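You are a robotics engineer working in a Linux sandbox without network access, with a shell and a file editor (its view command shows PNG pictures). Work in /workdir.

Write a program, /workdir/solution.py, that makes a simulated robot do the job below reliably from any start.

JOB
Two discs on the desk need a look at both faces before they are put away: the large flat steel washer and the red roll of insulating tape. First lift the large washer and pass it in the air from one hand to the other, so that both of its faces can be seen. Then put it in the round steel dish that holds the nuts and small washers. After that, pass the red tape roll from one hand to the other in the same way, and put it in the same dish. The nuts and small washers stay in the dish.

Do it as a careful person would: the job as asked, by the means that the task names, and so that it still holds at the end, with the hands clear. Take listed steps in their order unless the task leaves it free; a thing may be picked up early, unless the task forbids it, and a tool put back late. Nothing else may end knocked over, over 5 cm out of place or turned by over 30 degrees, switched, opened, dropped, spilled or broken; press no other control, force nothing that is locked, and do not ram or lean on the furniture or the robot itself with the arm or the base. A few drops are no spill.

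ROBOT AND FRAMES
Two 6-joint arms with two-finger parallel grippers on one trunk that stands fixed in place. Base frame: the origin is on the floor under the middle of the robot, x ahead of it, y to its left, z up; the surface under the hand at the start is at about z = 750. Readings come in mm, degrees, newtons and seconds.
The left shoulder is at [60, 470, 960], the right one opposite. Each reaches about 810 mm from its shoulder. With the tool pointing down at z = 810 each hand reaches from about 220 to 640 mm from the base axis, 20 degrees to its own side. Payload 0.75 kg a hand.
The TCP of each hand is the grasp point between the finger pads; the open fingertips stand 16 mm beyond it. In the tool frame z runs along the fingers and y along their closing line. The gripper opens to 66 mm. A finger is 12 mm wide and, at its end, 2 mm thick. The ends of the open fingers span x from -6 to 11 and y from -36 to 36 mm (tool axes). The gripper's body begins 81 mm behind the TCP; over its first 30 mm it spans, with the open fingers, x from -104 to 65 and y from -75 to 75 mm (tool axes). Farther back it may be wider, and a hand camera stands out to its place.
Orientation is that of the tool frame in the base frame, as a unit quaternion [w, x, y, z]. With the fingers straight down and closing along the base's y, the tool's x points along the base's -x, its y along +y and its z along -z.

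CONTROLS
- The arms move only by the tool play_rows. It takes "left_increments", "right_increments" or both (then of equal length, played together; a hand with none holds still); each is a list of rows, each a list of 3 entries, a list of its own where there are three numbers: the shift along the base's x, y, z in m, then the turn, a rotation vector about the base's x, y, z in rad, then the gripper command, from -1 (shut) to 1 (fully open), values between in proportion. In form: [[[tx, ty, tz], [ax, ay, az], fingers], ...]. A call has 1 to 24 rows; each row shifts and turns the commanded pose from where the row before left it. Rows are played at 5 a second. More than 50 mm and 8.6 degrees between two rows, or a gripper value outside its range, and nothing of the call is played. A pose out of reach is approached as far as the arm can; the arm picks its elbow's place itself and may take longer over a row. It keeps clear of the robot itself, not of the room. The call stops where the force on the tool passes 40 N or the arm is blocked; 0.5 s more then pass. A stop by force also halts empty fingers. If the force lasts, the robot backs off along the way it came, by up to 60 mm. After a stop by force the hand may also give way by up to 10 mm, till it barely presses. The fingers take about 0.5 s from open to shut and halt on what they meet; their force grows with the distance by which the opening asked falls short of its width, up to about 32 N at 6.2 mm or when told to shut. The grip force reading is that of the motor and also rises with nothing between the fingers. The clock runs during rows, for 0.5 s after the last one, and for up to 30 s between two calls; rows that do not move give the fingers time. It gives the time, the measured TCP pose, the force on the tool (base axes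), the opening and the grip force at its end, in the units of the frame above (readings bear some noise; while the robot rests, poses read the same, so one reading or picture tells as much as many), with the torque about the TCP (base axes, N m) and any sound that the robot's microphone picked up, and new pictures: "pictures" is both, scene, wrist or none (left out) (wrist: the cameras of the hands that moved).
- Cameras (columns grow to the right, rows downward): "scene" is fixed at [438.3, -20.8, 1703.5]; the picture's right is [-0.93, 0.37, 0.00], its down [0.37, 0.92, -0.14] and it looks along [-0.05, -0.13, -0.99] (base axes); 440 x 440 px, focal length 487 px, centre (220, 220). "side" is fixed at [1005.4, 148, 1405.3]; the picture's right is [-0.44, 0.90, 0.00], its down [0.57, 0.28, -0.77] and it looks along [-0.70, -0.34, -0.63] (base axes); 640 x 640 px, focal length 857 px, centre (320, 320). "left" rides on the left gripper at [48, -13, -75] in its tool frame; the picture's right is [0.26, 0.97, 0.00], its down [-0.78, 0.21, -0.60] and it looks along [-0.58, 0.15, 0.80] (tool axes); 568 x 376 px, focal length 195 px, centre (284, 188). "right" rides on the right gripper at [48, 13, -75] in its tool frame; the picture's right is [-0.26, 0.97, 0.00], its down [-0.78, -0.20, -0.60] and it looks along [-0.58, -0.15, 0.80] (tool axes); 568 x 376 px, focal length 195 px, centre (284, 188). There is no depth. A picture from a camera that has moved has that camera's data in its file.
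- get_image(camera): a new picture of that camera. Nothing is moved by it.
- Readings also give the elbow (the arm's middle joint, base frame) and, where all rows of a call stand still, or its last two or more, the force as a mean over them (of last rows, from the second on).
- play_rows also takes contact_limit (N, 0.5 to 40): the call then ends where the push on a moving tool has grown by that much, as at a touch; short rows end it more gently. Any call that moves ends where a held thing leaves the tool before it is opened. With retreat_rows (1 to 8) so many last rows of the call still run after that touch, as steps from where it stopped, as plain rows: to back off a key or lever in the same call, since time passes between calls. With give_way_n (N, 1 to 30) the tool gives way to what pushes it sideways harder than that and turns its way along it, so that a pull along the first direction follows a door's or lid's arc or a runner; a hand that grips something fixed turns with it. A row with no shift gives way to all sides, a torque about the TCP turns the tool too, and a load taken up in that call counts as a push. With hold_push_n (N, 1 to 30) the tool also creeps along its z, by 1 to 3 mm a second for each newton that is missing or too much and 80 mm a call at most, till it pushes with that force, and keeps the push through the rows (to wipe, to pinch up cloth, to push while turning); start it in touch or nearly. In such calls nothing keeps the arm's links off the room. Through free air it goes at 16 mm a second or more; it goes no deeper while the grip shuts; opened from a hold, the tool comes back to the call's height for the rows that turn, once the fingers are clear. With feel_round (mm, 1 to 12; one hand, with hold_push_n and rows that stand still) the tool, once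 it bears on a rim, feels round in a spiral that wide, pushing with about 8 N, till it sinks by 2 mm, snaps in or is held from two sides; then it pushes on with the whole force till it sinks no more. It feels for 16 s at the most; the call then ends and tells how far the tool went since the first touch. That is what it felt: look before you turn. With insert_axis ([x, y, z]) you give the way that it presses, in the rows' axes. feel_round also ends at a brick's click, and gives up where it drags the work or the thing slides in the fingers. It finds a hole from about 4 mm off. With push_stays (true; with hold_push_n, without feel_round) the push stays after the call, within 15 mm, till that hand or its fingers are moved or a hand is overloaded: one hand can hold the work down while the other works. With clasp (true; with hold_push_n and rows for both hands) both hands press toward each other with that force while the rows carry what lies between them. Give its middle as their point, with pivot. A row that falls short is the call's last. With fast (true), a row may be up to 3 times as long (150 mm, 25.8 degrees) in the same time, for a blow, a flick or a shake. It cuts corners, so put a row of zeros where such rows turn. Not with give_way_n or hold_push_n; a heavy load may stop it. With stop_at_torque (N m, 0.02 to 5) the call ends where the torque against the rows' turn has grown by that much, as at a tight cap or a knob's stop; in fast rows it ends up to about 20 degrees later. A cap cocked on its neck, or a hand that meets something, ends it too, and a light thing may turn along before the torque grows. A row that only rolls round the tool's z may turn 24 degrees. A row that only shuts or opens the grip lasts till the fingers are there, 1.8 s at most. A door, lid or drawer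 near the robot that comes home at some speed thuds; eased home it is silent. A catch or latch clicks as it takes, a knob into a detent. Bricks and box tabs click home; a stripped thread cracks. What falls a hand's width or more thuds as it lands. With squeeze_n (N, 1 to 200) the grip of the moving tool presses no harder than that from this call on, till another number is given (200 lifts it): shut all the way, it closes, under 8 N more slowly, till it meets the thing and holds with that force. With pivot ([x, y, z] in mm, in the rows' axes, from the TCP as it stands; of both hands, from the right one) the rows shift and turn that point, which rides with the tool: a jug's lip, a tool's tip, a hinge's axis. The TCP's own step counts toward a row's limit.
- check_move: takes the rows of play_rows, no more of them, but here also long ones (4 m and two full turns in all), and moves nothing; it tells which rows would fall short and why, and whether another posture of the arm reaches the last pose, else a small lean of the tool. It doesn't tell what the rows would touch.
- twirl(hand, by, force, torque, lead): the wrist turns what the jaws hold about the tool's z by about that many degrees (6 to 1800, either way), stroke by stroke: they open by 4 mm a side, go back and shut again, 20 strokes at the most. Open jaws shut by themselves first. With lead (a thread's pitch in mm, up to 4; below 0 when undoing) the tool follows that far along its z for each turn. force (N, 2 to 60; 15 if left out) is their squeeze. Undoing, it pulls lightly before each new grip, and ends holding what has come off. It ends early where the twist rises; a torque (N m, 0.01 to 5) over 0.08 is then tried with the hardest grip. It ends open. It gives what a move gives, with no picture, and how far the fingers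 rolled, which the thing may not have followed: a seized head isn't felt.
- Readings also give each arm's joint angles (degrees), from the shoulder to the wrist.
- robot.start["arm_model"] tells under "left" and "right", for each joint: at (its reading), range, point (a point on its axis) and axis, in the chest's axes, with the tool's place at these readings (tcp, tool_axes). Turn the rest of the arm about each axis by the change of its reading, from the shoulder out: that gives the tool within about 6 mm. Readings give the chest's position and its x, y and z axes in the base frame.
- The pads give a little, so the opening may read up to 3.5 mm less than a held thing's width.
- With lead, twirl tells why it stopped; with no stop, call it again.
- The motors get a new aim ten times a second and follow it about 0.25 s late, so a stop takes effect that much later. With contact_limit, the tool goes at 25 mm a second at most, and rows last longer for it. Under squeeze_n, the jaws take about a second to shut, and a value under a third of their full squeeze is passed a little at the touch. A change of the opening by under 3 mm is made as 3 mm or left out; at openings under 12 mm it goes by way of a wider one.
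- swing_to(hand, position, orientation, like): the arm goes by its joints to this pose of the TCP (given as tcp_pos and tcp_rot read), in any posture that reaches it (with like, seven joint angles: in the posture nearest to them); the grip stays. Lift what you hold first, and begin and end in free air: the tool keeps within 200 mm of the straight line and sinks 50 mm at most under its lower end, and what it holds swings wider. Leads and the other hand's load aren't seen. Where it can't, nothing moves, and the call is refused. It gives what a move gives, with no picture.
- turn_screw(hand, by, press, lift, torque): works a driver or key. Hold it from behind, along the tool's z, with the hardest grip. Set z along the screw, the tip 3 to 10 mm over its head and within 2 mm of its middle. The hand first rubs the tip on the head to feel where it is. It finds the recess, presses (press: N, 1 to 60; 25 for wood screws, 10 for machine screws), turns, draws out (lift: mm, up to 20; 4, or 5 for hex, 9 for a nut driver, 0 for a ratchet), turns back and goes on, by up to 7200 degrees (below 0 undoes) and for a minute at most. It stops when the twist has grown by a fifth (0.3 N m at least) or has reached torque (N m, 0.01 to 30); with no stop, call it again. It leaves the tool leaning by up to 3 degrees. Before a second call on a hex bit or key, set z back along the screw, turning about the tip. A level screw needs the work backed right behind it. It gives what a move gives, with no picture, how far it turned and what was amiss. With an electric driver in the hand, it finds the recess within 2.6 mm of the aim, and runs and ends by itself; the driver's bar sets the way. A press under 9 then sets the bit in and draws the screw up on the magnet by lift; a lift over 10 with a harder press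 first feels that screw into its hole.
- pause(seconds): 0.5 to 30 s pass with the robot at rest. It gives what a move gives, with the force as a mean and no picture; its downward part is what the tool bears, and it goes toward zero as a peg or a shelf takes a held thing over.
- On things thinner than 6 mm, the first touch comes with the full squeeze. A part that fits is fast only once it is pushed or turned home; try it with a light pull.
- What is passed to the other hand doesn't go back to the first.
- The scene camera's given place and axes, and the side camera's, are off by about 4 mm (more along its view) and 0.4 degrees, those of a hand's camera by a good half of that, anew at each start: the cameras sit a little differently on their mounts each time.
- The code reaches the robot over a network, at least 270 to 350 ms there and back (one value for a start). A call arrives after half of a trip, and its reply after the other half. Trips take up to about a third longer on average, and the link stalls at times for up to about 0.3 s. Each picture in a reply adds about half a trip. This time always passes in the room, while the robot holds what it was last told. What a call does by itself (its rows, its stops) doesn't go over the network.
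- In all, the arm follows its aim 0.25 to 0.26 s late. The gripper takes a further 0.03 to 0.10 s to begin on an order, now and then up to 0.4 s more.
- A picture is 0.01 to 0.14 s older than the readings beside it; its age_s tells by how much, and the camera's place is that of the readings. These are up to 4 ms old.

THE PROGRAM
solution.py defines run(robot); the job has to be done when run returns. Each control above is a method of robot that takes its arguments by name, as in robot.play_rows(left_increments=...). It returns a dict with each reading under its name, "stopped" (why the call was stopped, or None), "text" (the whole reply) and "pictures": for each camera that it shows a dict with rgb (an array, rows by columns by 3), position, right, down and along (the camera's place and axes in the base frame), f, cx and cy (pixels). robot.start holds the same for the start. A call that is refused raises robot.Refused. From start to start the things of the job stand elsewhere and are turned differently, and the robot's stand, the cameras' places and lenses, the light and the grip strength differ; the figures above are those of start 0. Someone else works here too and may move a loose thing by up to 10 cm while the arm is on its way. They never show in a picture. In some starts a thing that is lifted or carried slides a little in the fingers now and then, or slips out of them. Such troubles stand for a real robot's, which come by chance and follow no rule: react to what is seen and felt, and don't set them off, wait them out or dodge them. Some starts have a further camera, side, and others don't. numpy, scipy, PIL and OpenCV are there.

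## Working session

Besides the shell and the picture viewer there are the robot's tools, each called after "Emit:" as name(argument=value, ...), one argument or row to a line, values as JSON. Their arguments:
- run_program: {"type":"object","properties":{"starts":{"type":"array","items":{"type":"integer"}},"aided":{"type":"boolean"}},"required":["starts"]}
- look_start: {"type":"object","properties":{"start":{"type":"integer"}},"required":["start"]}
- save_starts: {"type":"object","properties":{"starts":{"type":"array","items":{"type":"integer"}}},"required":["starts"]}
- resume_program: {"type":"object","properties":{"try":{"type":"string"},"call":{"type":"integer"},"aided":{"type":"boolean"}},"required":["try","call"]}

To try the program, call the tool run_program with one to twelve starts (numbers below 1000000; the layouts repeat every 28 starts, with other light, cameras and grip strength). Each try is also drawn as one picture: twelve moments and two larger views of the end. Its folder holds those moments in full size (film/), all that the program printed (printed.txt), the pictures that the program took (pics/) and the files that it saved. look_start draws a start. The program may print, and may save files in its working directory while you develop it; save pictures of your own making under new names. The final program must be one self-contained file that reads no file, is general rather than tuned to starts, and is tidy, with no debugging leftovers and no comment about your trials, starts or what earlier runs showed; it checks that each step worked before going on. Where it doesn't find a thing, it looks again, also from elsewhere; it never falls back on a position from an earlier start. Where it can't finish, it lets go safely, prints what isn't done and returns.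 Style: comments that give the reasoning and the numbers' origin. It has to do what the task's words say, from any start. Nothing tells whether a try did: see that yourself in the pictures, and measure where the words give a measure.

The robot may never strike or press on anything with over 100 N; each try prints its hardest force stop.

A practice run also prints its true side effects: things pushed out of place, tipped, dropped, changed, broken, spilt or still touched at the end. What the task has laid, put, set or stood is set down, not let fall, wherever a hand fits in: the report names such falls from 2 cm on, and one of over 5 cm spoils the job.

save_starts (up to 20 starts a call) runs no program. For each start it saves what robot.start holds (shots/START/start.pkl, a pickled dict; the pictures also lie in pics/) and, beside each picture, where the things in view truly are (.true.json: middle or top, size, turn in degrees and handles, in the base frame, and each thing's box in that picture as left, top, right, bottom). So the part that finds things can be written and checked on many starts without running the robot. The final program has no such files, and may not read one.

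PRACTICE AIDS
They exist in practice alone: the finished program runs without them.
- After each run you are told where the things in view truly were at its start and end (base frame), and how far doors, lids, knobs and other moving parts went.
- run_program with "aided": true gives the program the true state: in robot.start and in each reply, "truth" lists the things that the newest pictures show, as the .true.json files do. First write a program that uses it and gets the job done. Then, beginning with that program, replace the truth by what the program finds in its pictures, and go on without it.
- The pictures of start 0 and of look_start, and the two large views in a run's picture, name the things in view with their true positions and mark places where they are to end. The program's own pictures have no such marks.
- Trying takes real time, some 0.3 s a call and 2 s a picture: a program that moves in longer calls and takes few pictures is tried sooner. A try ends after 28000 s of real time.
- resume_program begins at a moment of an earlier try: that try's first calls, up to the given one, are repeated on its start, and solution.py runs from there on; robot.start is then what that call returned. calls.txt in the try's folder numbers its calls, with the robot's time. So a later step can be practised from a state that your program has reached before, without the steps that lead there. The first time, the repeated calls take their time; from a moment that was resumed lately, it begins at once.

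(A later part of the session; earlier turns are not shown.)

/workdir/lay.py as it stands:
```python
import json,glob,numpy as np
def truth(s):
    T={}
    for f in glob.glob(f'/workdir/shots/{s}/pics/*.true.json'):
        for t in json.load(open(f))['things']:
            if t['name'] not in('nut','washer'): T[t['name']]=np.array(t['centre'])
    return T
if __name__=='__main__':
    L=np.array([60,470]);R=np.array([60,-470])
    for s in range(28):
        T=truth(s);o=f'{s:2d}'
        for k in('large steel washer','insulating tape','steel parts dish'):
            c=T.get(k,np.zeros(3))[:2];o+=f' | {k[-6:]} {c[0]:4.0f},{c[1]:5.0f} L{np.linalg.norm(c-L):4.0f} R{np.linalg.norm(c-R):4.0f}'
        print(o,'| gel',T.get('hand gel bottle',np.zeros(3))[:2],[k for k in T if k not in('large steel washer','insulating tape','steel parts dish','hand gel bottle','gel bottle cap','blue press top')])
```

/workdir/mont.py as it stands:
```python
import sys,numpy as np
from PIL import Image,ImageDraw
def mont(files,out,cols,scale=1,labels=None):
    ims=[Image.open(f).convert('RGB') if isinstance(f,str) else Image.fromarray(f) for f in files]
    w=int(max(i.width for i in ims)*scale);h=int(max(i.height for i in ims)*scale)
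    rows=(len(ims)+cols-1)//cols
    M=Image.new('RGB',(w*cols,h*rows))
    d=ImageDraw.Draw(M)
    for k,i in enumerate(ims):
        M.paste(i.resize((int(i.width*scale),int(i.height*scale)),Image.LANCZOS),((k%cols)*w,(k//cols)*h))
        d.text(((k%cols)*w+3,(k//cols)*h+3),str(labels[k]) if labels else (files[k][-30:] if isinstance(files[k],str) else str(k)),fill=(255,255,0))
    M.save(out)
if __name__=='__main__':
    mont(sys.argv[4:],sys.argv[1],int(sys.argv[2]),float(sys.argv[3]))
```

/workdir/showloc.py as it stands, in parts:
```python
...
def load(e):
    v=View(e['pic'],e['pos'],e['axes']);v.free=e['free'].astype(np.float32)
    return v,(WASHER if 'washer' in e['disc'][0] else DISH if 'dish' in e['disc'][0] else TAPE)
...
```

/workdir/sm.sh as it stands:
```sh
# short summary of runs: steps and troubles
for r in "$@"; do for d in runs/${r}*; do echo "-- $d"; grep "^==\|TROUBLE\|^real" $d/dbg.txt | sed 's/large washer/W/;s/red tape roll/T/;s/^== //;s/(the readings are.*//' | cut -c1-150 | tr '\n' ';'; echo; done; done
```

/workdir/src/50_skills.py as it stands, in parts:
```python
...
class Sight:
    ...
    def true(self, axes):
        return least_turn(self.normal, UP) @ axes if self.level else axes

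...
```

```bash
cd /workdir && python3 lay.py | cut -c1-130; cat dev.py; cat chk.py; python3 - <<'E'
import json,glob
for f in glob.glob('/workdir/shots/0/pics/*scene*.true.json'):
    for t in json.load(open(f))['things']: print({k:v for k,v in t.items() if k!='box'})
E
```

```text
 0 | washer  432,  -24 L 618 R 581 | g tape  436, -219 L 785 R 452 | s dish  611, -138 L 821 R 643 | gel [ 431. -447.] []
 1 | washer  314,   50 L 491 R 579 | g tape  378, -255 L 792 R 384 | s dish  454,  -50 L 652 R 576 | gel [ 315. -343.] ['rechargea
 2 | washer  281,  205 L 345 R 710 | g tape  295,   16 L 511 R 540 | s dish  520,  166 L 551 R 785 | gel [ 381. -126.] ['rechargea
 3 | washer  342,   10 L 540 R 557 | g tape  392, -185 L 734 R 438 | s dish  574,  -69 L 745 R 652 | gel [ 369. -293.] []
 4 | washer  458,   43 L 584 R 649 | g tape  474, -173 L 765 R 510 | s dish  657,  -91 L 819 R 707 | gel [ 431. -387.] []
 5 | washer  429,   79 L 538 R 661 | g tape  346,  -63 L 605 R 497 | s dish  603,   17 L 707 R 729 | gel [ 431. -258.] ['rechargea
 6 | washer  468,  169 L 507 R 758 | g tape  330,  -92 L 623 R 465 | s dish  577,  -64 L 743 R 657 | gel [ 400. -343.] []
 7 | washer  422,  310 L 396 R 860 | g tape  387,   75 L 513 R 636 | s dish  554,  108 L 612 R 760 | gel [ 381. -161.] ['rechargea
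 8 | washer  409,   93 L 514 R 662 | g tape  398,  -92 L 656 R 507 | s dish  626,  -42 L 763 R 710 | gel [0. 0.] []
 9 | washer  378,   43 L 532 R 604 | g tape  412, -177 L 737 R 458 | s dish  618,  -35 L 753 R 708 | gel [ 481. -289.] ['rechargea
10 | washer  523,  242 L 516 R 849 | g tape  442,  -21 L 622 R 590 | s dish  597,   36 L 690 R 738 | gel [ 431. -203.] ['rechargea
11 | washer  447,   48 L 573 R 647 | g tape  488, -101 L 714 R 565 | s dish  632,  -62 L 781 R 703 | gel [ 431. -309.] []
12 | washer  279,  175 L 367 R 681 | g tape  332,  -35 L 574 R 513 | s dish  520,   29 L 637 R 679 | gel [ 336. -243.] ['small usb
13 | washer  447,   22 L 592 R 626 | g tape  445, -267 L 832 R 435 | s dish  618,  -70 L 777 R 687 | gel [ 481. -385.] []
14 | washer  481,  218 L 491 R 807 | g tape  435,  -80 L 666 R 541 | s dish  601,   58 L 680 R 756 | gel [ 503. -293.] []
15 | washer  402,  -12 L 591 R 572 | g tape  353, -325 L 847 R 327 | s dish  570, -156 L 807 R 599 | gel [ 431. -449.] ['parts sca
16 | washer  372,   -6 L 569 R 559 | g tape  452, -168 L 749 R 495 | s dish  564,  -29 L 709 R 670 | gel [ 381. -312.] ['battery r
17 | washer  447,  129 L 516 R 713 | g tape  316, -128 L 650 R 427 | s dish  532,  -50 L 702 R 632 | gel [ 381. -296.] ['rechargea
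18 | washer  413,  160 L 470 R 722 | g tape  404, -142 L 702 R 475 | s dish  560,  -33 L 709 R 664 | gel [ 381. -276.] ['rechargea
19 | washer  374,  103 L 483 R 653 | g tape  466, -191 L 776 R 493 | s dish  536,    0 L 669 R 669 | gel [ 397. -293.] []
20 | washer  322,  129 L 430 R 654 | g tape  482, -119 L 725 R 549 | s dish  520,   75 L 606 R 713 | gel [ 381. -217.] ['rechargea
21 | washer  430,   10 L 590 R 606 | g tape  407,  -98 L 666 R 509 | s dish  635,  -55 L 779 R 709 | gel [ 481. -268.] ['rechargea
22 | washer  409,  200 L 441 R 755 | g tape  431, -117 L 694 R 512 | s dish  620,   90 L 677 R 792 | gel [ 481. -203.] []
23 | washer  318,  100 L 451 R 626 | g tape  269, -174 L 677 R 362 | s dish  512,  -20 L 667 R 638 | gel [ 272. -343.] ['rechargea
24 | washer  380,  312 L 357 R 845 | g tape  334,   47 L 504 R 585 | s dish  570,  108 L 625 R 771 | gel [ 431. -184.] ['rechargea
25 | washer  408,  175 L 456 R 733 | g tape  392,  -42 L 610 R 542 | s dish  586,   58 L 668 R 745 | gel [ 381. -213.] ['rechargea
26 | washer  267,   82 L 440 R 590 | g tape  359, -142 L 681 R 444 | s dish  527,   26 L 644 R 681 | gel [ 331. -226.] ['rechargea
27 | washer  359,  193 L 408 R 727 | g tape  379,  -74 L 631 R 509 | s dish  565,   70 L 644 R 739 | gel [ 380. -293.] []
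import pickle,json,time,glob,sys
for f in sorted(glob.glob('/workdir/src/*.py')): exec(compile(open(f).read(),f,'exec'))
from mont import mont
np.set_printoptions(precision=2,suppress=True,linewidth=200)
def qR(q): return Rotation.from_quat([q[1],q[2],q[3],q[0]]).as_matrix()
def toolview(r,h,pic=None):
    p=pic or r['pictures'][h];P=np.array(r[h+'_tcp_pos']);R=qR(r[h+'_tcp_rot'])
    return View(p,R.T@(p['position']-P),R.T@np.c_[p['right'],p['down'],p['along']]),P,R
def draw(v,disc,fit,box=(130,10,440,260),k=2,gam=.7):
    im=(255*(v.rgb/255)**gam).astype(np.uint8); im[v.free<.5]=(im[v.free<.5]*[1,1,.5]).astype(np.uint8)
    im=cv2.resize(im,None,fx=k,fy=k,interpolation=cv2.INTER_CUBIC)
    if fit is not None:
        for p in edge_pixels(v,disc,fit[0],fit[1],wall_shows(v,disc,fit[0],fit[1]))[0].reshape(-1,2): cv2.circle(im,(int(p[0]*k),int(p[1]*k)),k//3,(0,255,0),-1)
    return im[box[1]*k:box[3]*k,box[0]*k:box[2]*k].copy()
exec(open('/workdir/dev.py').read())
from lay import truth
import sys
class FA(Arm):
    def __init__(s,h,pose): s.hand=h;s._p=pose
    pose=property(lambda s:s._p)
def rng(path): 
    P=np.array(path);return P.min(0).round().astype(int),P.max(0).round().astype(int)
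for s in range(28):
    st=pickle.load(open(f'shots/{s}/start.pkl','rb'));T=truth(s)
    pl={WASHER:T['large steel washer']+[0,0,2],TAPE:T['insulating tape']+[0,0,9.5],DISH:T['steel parts dish']+[0,0,21]}
    v=View(st['pictures']['scene']);edge=desk_edge(v,min(p[0] for p in pl.values()));cl=clutter(v,pl,edge)
    for d in (WASHER,TAPE):
        ob=np.vstack([np.insert(hull(t,p,UP),3,ROOM_KNOWN,axis=1) for t,p in pl.items() if t is not d and not(t is WASHER)]+[np.insert(cl,3,ROOM_CLUTTER,axis=1)])
        c=pl[d];h=choose_giver(c,pl[DISH]);o=f'{s} {d.name[-4:]} {h[0]}'
        S=best_stance(h,d,c,ob,True);o+=' lean %d'%S.lean
        for k in range(3):
            if S.lean<=GOOD_LEAN[d]: break
            w=best_way(OTHER[h],d,c,ob,edge+50)
            if w is None: o+=' noway';break
            S2=best_stance(h,d,w.end,ob,True);o+=' | drag %.0f lean0 %d cost %.0f/%.0f -> lean %d cost %.0f'%(np.linalg.norm(w.end-c),w.stance.lean,w.stance.cost,w.cost,S2.lean,S2.cost)
            if S2.cost>S.cost-5: o+=' (no)';break
            c=w.end;S=S2
        if '|' in o or S.lean>0: print(o)
{'name': 'large steel washer', 'centre': [432.0, -24.0, 752.0], 'size': [67.0, 67.0, 4.0], 'yaw': -147.0, 'tilt': 0, 'foot_top_z': [750.0, 754.0]}
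{'name': 'steel parts dish', 'centre': [611.0, -138.0, 771.0], 'size': [150.0, 146.0, 42.0], 'yaw': 155.0, 'tilt': 0, 'foot_top_z': [750.0, 792.0]}
{'name': 'insulating tape', 'centre': [436.0, -219.0, 759.0], 'size': [62.0, 62.0, 19.0], 'yaw': 44.0, 'tilt': 0, 'foot_top_z': [750.0, 769.0]}
{'name': 'blue press top', 'centre': [431.0, -447.0, 850.0], 'handles': [[434.0, -441.0, 852.0]], 'moves': 'turns', 'axis': [-0.9, 0.44, 0.0], 'pivot': [431.0, -447.0, 849.0], 'now': 0.0, 'shut_open': [0.0, 20.0]}
{'name': 'gel bottle cap', 'centre': [431.0, -447.0, 836.0], 'size': [23.0, 23.0, 20.0], 'yaw': 154.0, 'tilt': 0, 'foot_top_z': [826.0, 846.0]}
{'name': 'hand gel bottle', 'centre': [431.0, -447.0, 794.0], 'size': [38.0, 25.0, 89.0], 'yaw': 154.0, 'tilt': 0, 'foot_top_z': [750.0, 839.0]}
{'name': 'nut', 'centre': [580.0, -143.0, 768.0], 'size': [19.0, 16.0, 8.0], 'yaw': 155.0, 'tilt': 0, 'foot_top_z': [764.0, 772.0]}
{'name': 'nut', 'centre': [598.0, -165.0, 768.0], 'size': [19.0, 16.0, 8.0], 'yaw': -165.0, 'tilt': 0, 'foot_top_z': [764.0, 772.0]}
{'name': 'nut', 'centre': [625.0, -167.0, 768.0], 'size': [19.0, 16.0, 8.0], 'yaw': 165.0, 'tilt': 0, 'foot_top_z': [764.0, 772.0]}
{'name': 'washer', 'centre': [606.0, -111.0, 765.0], 'size': [24.0, 24.0, 3.0], 'yaw': 155.0, 'tilt': 0, 'foot_top_z': [764.0, 767.0]}
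{'name': 'washer', 'centre': [638.0, -127.0, 765.0], 'size': [24.0, 24.0, 3.0], 'yaw': 155.0, 'tilt': 0, 'foot_top_z': [764.0, 767.0]}
```

```bash
cd /workdir && cat showfull.py showloc.py mont.py; ls runs/018_start118/pics | head -80 | tr '\n' ' '; bash sm.sh 018_start119 015 017
```

```text
exec(open('/workdir/showloc.py').read().split("if __name__")[0])
L=pickle.load(open(glob.glob('runs/'+sys.argv[1]+'*')[0]+'/loc.pkl','rb'));idx=[int(a) for a in sys.argv[2:]];ims=[]
for i in idx:
    v,d=load(L[i]);im=draw(v,d,L[i]['fit'],(0,0,568,376),1)
    if L[i]['fit'] is None:
        for p in v.project(circle(L[i]['c'],L[i]['n'],d.outer,36)[0]): cv2.circle(im,(int(p[0]),int(p[1])),1,(255,0,255),-1)
    ims.append(im)
mont(ims,'v/a.png',min(3,len(ims)),1,idx)
exec(open('/workdir/dev.py').read())
def load(e):
    v=View(e['pic'],e['pos'],e['axes']);v.free=e['free'].astype(np.float32)
    return v,(WASHER if 'washer' in e['disc'][0] else DISH if 'dish' in e['disc'][0] else TAPE)
if __name__=='__main__':
    L=pickle.load(open(sys.argv[1]+'/loc.pkl','rb'));idx=[int(a) for a in sys.argv[2:]] or range(len(L));ims=[]
    for i in idx:
        v,d=load(L[i]);k=2 if len(idx)<7 else 1
        ims.append(draw(v,d,L[i]['fit'],(130,20,440,250),k))
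    mont(ims,'v/a.png',3 if len(idx)<7 else 5,1,list(idx))
import sys,numpy as np
from PIL import Image,ImageDraw
def mont(files,out,cols,scale=1,labels=None):
    ims=[Image.open(f).convert('RGB') if isinstance(f,str) else Image.fromarray(f) for f in files]
    w=int(max(i.width for i in ims)*scale);h=int(max(i.height for i in ims)*scale)
    rows=(len(ims)+cols-1)//cols
    M=Image.new('RGB',(w*cols,h*rows))
    d=ImageDraw.Draw(M)
    for k,i in enumerate(ims):
        M.paste(i.resize((int(i.width*scale),int(i.height*scale)),Image.LANCZOS),((k%cols)*w,(k//cols)*h))
        d.text(((k%cols)*w+3,(k//cols)*h+3),str(labels[k]) if labels else (files[k][-30:] if isinstance(files[k],str) else str(k)),fill=(255,255,0))
    M.save(out)
if __name__=='__main__':
    mont(sys.argv[4:],sys.argv[1],int(sys.argv[2]),float(sys.argv[3]))
000_left.json 000_left.png 000_right.json 000_right.png 000_scene.json 000_scene.png 000_side.json 000_side.png 002_scene.json 002_scene.png 003_left.json 003_left.png 005_left.json 005_left.png 006_left.json 006_left.png 009_left.json 009_left.png 013_left.json 013_left.png 016_left.json 016_left.png 017_right.json 017_right.png 019_right.json 019_right.png 020_right.json 020_right.png 021_right.json 021_right.png 028_right.json 028_right.png 031_right.json 031_right.png 037_scene.json 037_scene.png 038_side.json 038_side.png 039_left.json 039_left.png 041_left.json 041_left.png 042_left.json 042_left.png 045_right.json 045_right.png 047_right.json 047_right.png 048_right.json 048_right.png 051_right.json 051_right.png 053_right.json 053_right.png 057_scene.json 057_scene.png 058_left.json 058_left.png 060_left.json 060_left.png 061_left.json 061_left.png 062_left.json 062_left.png 066_left.json 066_left.png 069_left.json 069_left.png 070_right.json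 070_right.png 072_right.json 072_right.png 073_right.json 073_right.png 074_right.json 074_right.png 081_right.json 081_right.png 083_right.json 083_right.png -- runs/018_start119
fetch W t0;fetch W t34;pass_on W t59;!! TROUBLE stopped in row 16 (right hand): the held thing left the tool; the commanded pose is now the measured one | ;back_off t64;fetch W t72;fetch W t94;!! TROUBLE stopped in row 1 (right hand): the force on the tool passed its limit at 40 N ;back_off t115;pass_on W t117;!! TROUBLE stopped in row 14 (right hand): the held thing left the tool; the commanded pose is now the measured one | ;back_off t125;fetch W t133;!! TROUBLE the left hand's camera doesn't find the W | ;back_off t140;fetch W t148;!! TROUBLE the left hand's camera doesn't find the W | ;back_off t181;fetch W t188;!! TROUBLE the right hand's camera doesn't find the W | ;back_off t222;fetch W t230;indish False;!! TROUBLE no camera finds the W | ;back_off t267;fetch W t275;!! TROUBLE the right hand's camera doesn't find the W | ;back_off t283;fetch W t292;!! TROUBLE the W is not where it was | ;back_off t324;fetch W t331;!! TROUBLE the W is not where it was | ;back_off t363;fetch W t371;!! TROUBLE the W is not where it was | ;back_off t403;fetch W t410;!! TROUBLE the W is not where it was | ;back_off t442;fetch W t449;!! TROUBLE the W is not where it was | ;back_off t481;fetch W t488;!! TROUBLE the left hand's camera doesn't find the W | ;back_off t519;fetch W t526;!! TROUBLE the right hand's camera doesn't find the W | ;back_off t559;fetch W t567;indish False;!! TROUBLE no camera finds the W | ;let_go W t604;back_off t604;real 603;
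-- runs/015_start108
fetch W t0;fetch W t35;fetch W t64;pass_on W t90;stow W t120;indish True;fetch T t138;pass_on T t161;stow T t191;indish True;real 276;
-- runs/015_start109
fetch W t0;fetch W t32;pass_on W t59;!! TROUBLE stopped in row 18 (right hand): the held thing left the tool; the commanded pose is now the measured one | ;back_off t64;fetch W t72;fetch W t98;!! TROUBLE stopped in row 6 (right hand): the held thing left the tool; the commanded pose is now the measured one | ;back_off t125;fetch W t135;pass_on W t157;stow W t185;indish True;fetch T t204;pass_on T t226;stow T t254;indish True;real 381;
-- runs/015_start110
fetch W t0;pass_on W t25;stow W t52;indish True;fetch T t70;pass_on T t92;stow T t119;indish True;real 196;
-- runs/015_start111
fetch W t0;fetch W t32;pass_on W t59;stow W t89;indish True;fetch T t107;pass_on T t130;stow T t157;indish True;real 240;
-- runs/015_start112
fetch W t0;fetch W t30;pass_on W t57;stow W t85;indish True;fetch T t102;!! TROUBLE the T is not where it was | ;back_off t114;fetch T t123;fetch T t150;pass_on T t173;stow T t200;indish True;real 303;
-- runs/015_start113
fetch W t0;pass_on W t24;stow W t54;indish True;fetch T t71;pass_on T t92;stow T t119;indish True;real 184;
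-- runs/015_start114
fetch W t0;!! TROUBLE a pose is out of the right arm's reach | ;back_off t0;!! TROUBLE a pose is out of the right arm's reach | ;back_off t4;!! TROUBLE a pose is out of the right arm's reach | ;back_off t8;!! TROUBLE a pose is out of the right arm's reach | ;back_off t12;!! TROUBLE a pose is out of the right arm's reach | ;back_off t15;!! TROUBLE a pose is out of the right arm's reach | ;back_off t18;!! TROUBLE a pose is out of the right arm's reach | ;back_off t21;!! TROUBLE a pose is out of the right arm's reach | ;back_off t23;!! TROUBLE a pose is out of the right arm's reach | ;back_off t26;!! TROUBLE a pose is out of the right arm's reach | ;back_off t29;!! TROUBLE a pose is out of the right arm's reach | ;back_off t32;!! TROUBLE a pose is out of the right arm's reach | ;back_off t34;!! TROUBLE a pose is out of the right arm's reach | ;back_off t37;!! TROUBLE a pose is out of the right arm's reach | ;back_off t40;!! TROUBLE a pose is out of the right arm's reach | ;back_off t42;!! TROUBLE a pose is out of the right arm's reach | ;back_off t45;!! TROUBLE a pose is out of the right arm's reach | ;back_off t48;!! TROUBLE a pose is out of the right arm's reach | ;back_off t50;!! TROUBLE a pose is out of the right arm's reach | ;back_off t53;!! TROUBLE a pose is out of the right arm's reach | ;back_off t55;!! TROUBLE a pose is out of the right arm's reach | ;back_off t58;!! TROUBLE a pose is out of the right arm's reach | ;back_off t60;!! TROUBLE a pose is out of the right arm's reach | ;back_off t63;!! TROUBLE a pose is out of the right arm's reach | ;let_go W t66;back_off t66;!! TROUBLE a pose is out of the right arm's reach | ;!! TROUBLE a pose is out of the right arm's reach | ;let_go W t68;back_off t68;!! TROUBLE a pose is out of the right arm's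 reach | ;!! TROUBLE a pose is out of the right arm's reach | ;let_go W t71;back_off t71;!! TROUBLE a pose is out of the right arm's reach | ;!! TROUBLE a pose is out of the right arm's reach | ;real 59;
-- runs/015_start115
fetch W t0;pass_on W t25;stow W t51;indish True;fetch T t69;fetch T t98;pass_on T t121;stow T t148;indish True;real 220;
-- runs/017_start114
fetch W t0;!! TROUBLE stopped in row 5 (left hand): the force on the tool passed its limit at 40 N ;back_off t23;fetch W t33;fetch W t60;pass_on W t87;stow W t115;indish True;fetch T t133;pass_on T t155;stow T t182;indish True;real 201;
-- runs/017_start116
fetch W t0;pass_on W t25;stow W t53;indish True;fetch T t70;!! TROUBLE the T is not where it was | ;back_off t84;fetch T t94;fetch T t117;pass_on T t139;stow T t166;indish True;real 188;
```

```bash
cd /workdir && grep -H "left the tool\|slid\|no longer\|left the" runs/*/printed.txt | cut -c1-130; python3 - <<'E'
import pickle
s=pickle.load(open('/workdir/shots/0/start.pkl','rb'))
for j in s['arm_model']['right']['joints'] if 'joints' in s['arm_model']['right'] else s['arm_model']['right']: print(j)
E
```

```text
runs/008_start0/printed.txt:large washer: stopped in row 16 (left hand): the held thing left the tool; the commanded pose is now t
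runs/008_start0/printed.txt:large washer: stopped in row 24 (left hand): the held thing left the tool; the commanded pose is now t
runs/015_start109/printed.txt:With the large washer: stopped in row 18 (right hand): the held thing left the tool; the commanded p
runs/015_start109/printed.txt:With the large washer: stopped in row 6 (right hand): the held thing left the tool; the commanded po
runs/018_start118/printed.txt:With the large washer: stopped in row 7 (right hand): the held thing left the tool; the commanded po
runs/018_start119/printed.txt:With the large washer: stopped in row 16 (right hand): the held thing left the tool; the commanded p
runs/018_start119/printed.txt:With the large washer: stopped in row 14 (right hand): the held thing left the tool; the commanded p
runs/018_start123/printed.txt:With the large washer: stopped in row 6 (left hand): the held thing left the tool; the commanded pos
runs/018_start123/printed.txt:With the red tape roll: stopped in row 16 (right hand): the held thing left the tool; the commanded 
at
range
point
axis
slides
tcp
tool_axes
```

```bash
cd /workdir && python3 - <<'E'
exec(open('/workdir/dev.py').read())
mont(['runs/018_start118/pics/002_scene.png','runs/018_start118/pics/037_scene.png','runs/018_start118/pics/053_right.png','runs/018_start118/pics/051_right.png'],'v/a.png',2,1.3)
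E
```

```text
(no output)
```

View /workdir/v/a.png

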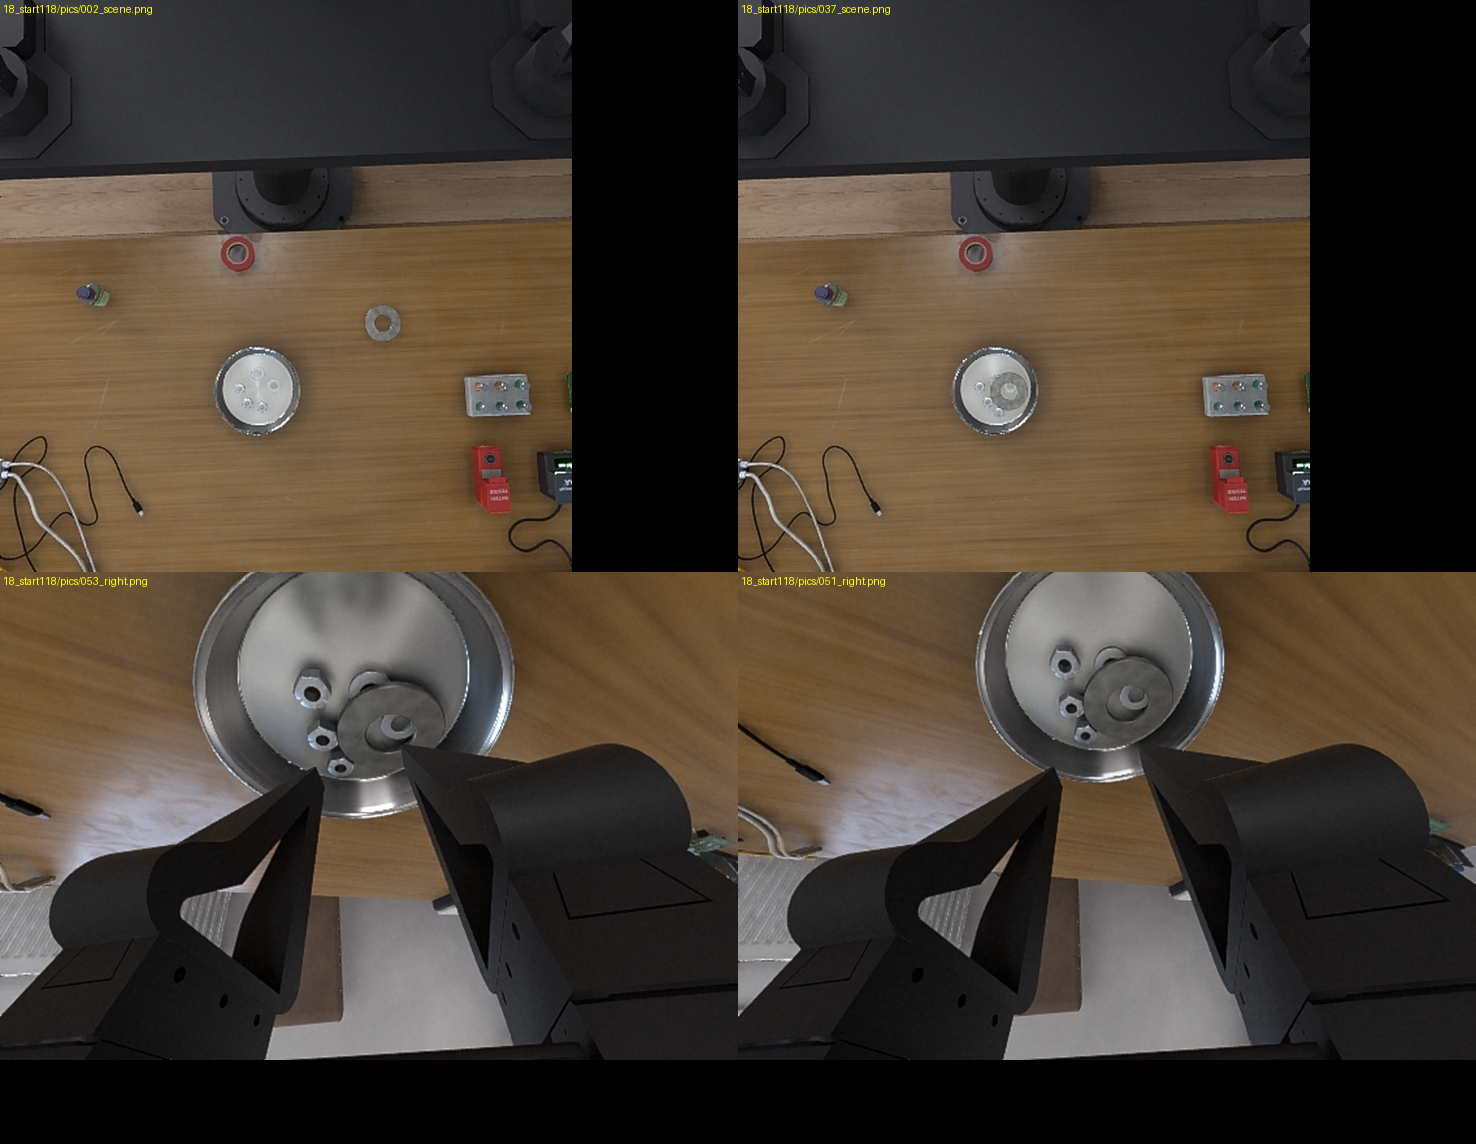

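```bash
cd /workdir && cat > df.py <<'E'
exec(open('/workdir/dev.py').read())
from PIL import Image
def lv(f):
    j=json.load(open(f[:-3]+'json'));j=j.get('camera',j) if isinstance(j.get('camera'),dict) else j
    j['rgb']=np.array(Image.open(f).convert('RGB'));return j
if __name__=='__main__':
  ims=[]
  for r,k in(('018_start118',1),('018_start119',4),('018_start123',2)):
    fs=sorted(glob.glob(f'runs/{r}/pics/*scene.png'))[1:];print([f[-13:-10] for f in fs])
    a,b=lv(fs[0]),lv(fs[k]);print(a.keys())
    A,B=[cv2.GaussianBlur(x['rgb'].astype(np.float32),(0,0),.7) for x in(a,b)]
    d=np.log(B+7)-np.log(A+7);print(np.median(d,(0,1)),np.percentile(abs(d),[50,90,99]));d-=np.median(d,(0,1))
    d=np.linalg.norm(d,axis=2)
    ims+=[b['rgb'],np.clip(np.dstack([d*500]*3),0,255).astype(np.uint8)]
  mont(ims[::2]+ims[1::2],'v/a.png',3,1)
E
python3 df.py; python3 -c "
import pickle
s=pickle.load(open('/workdir/shots/0/start.pkl','rb'));print(s['arm_model']['right']['range'])"
```

```text
['002', '037', '057']
dict_keys(['position', 'right', 'down', 'along', 'f', 'cx', 'cy', 'age_s', 'rgb'])
[-0.03 -0.03 -0.03] [0.03 0.04 0.1 ]
['002', '021', '039', '054', '071', '077', '095', '112', '131', '137', '153', '169', '184', '199', '214', '229', '244']
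dict_keys(['position', 'right', 'down', 'along', 'f', 'cx', 'cy', 'age_s', 'rgb'])
[-0.02 -0.02 -0.02] [0.02 0.04 0.13]
['002', '018', '058', '074', '103']
dict_keys(['position', 'right', 'down', 'along', 'f', 'cx', 'cy', 'age_s', 'rgb'])
[0. 0. 0.] [0.01 0.04 0.12]
[[-175.0, 175.0], [-104.0, 70.0], [0.0, 0.0], [2.0, 178.0], [-175.0, 175.0], [-105.0, 126.0], [-175.0, 175.0]]
```

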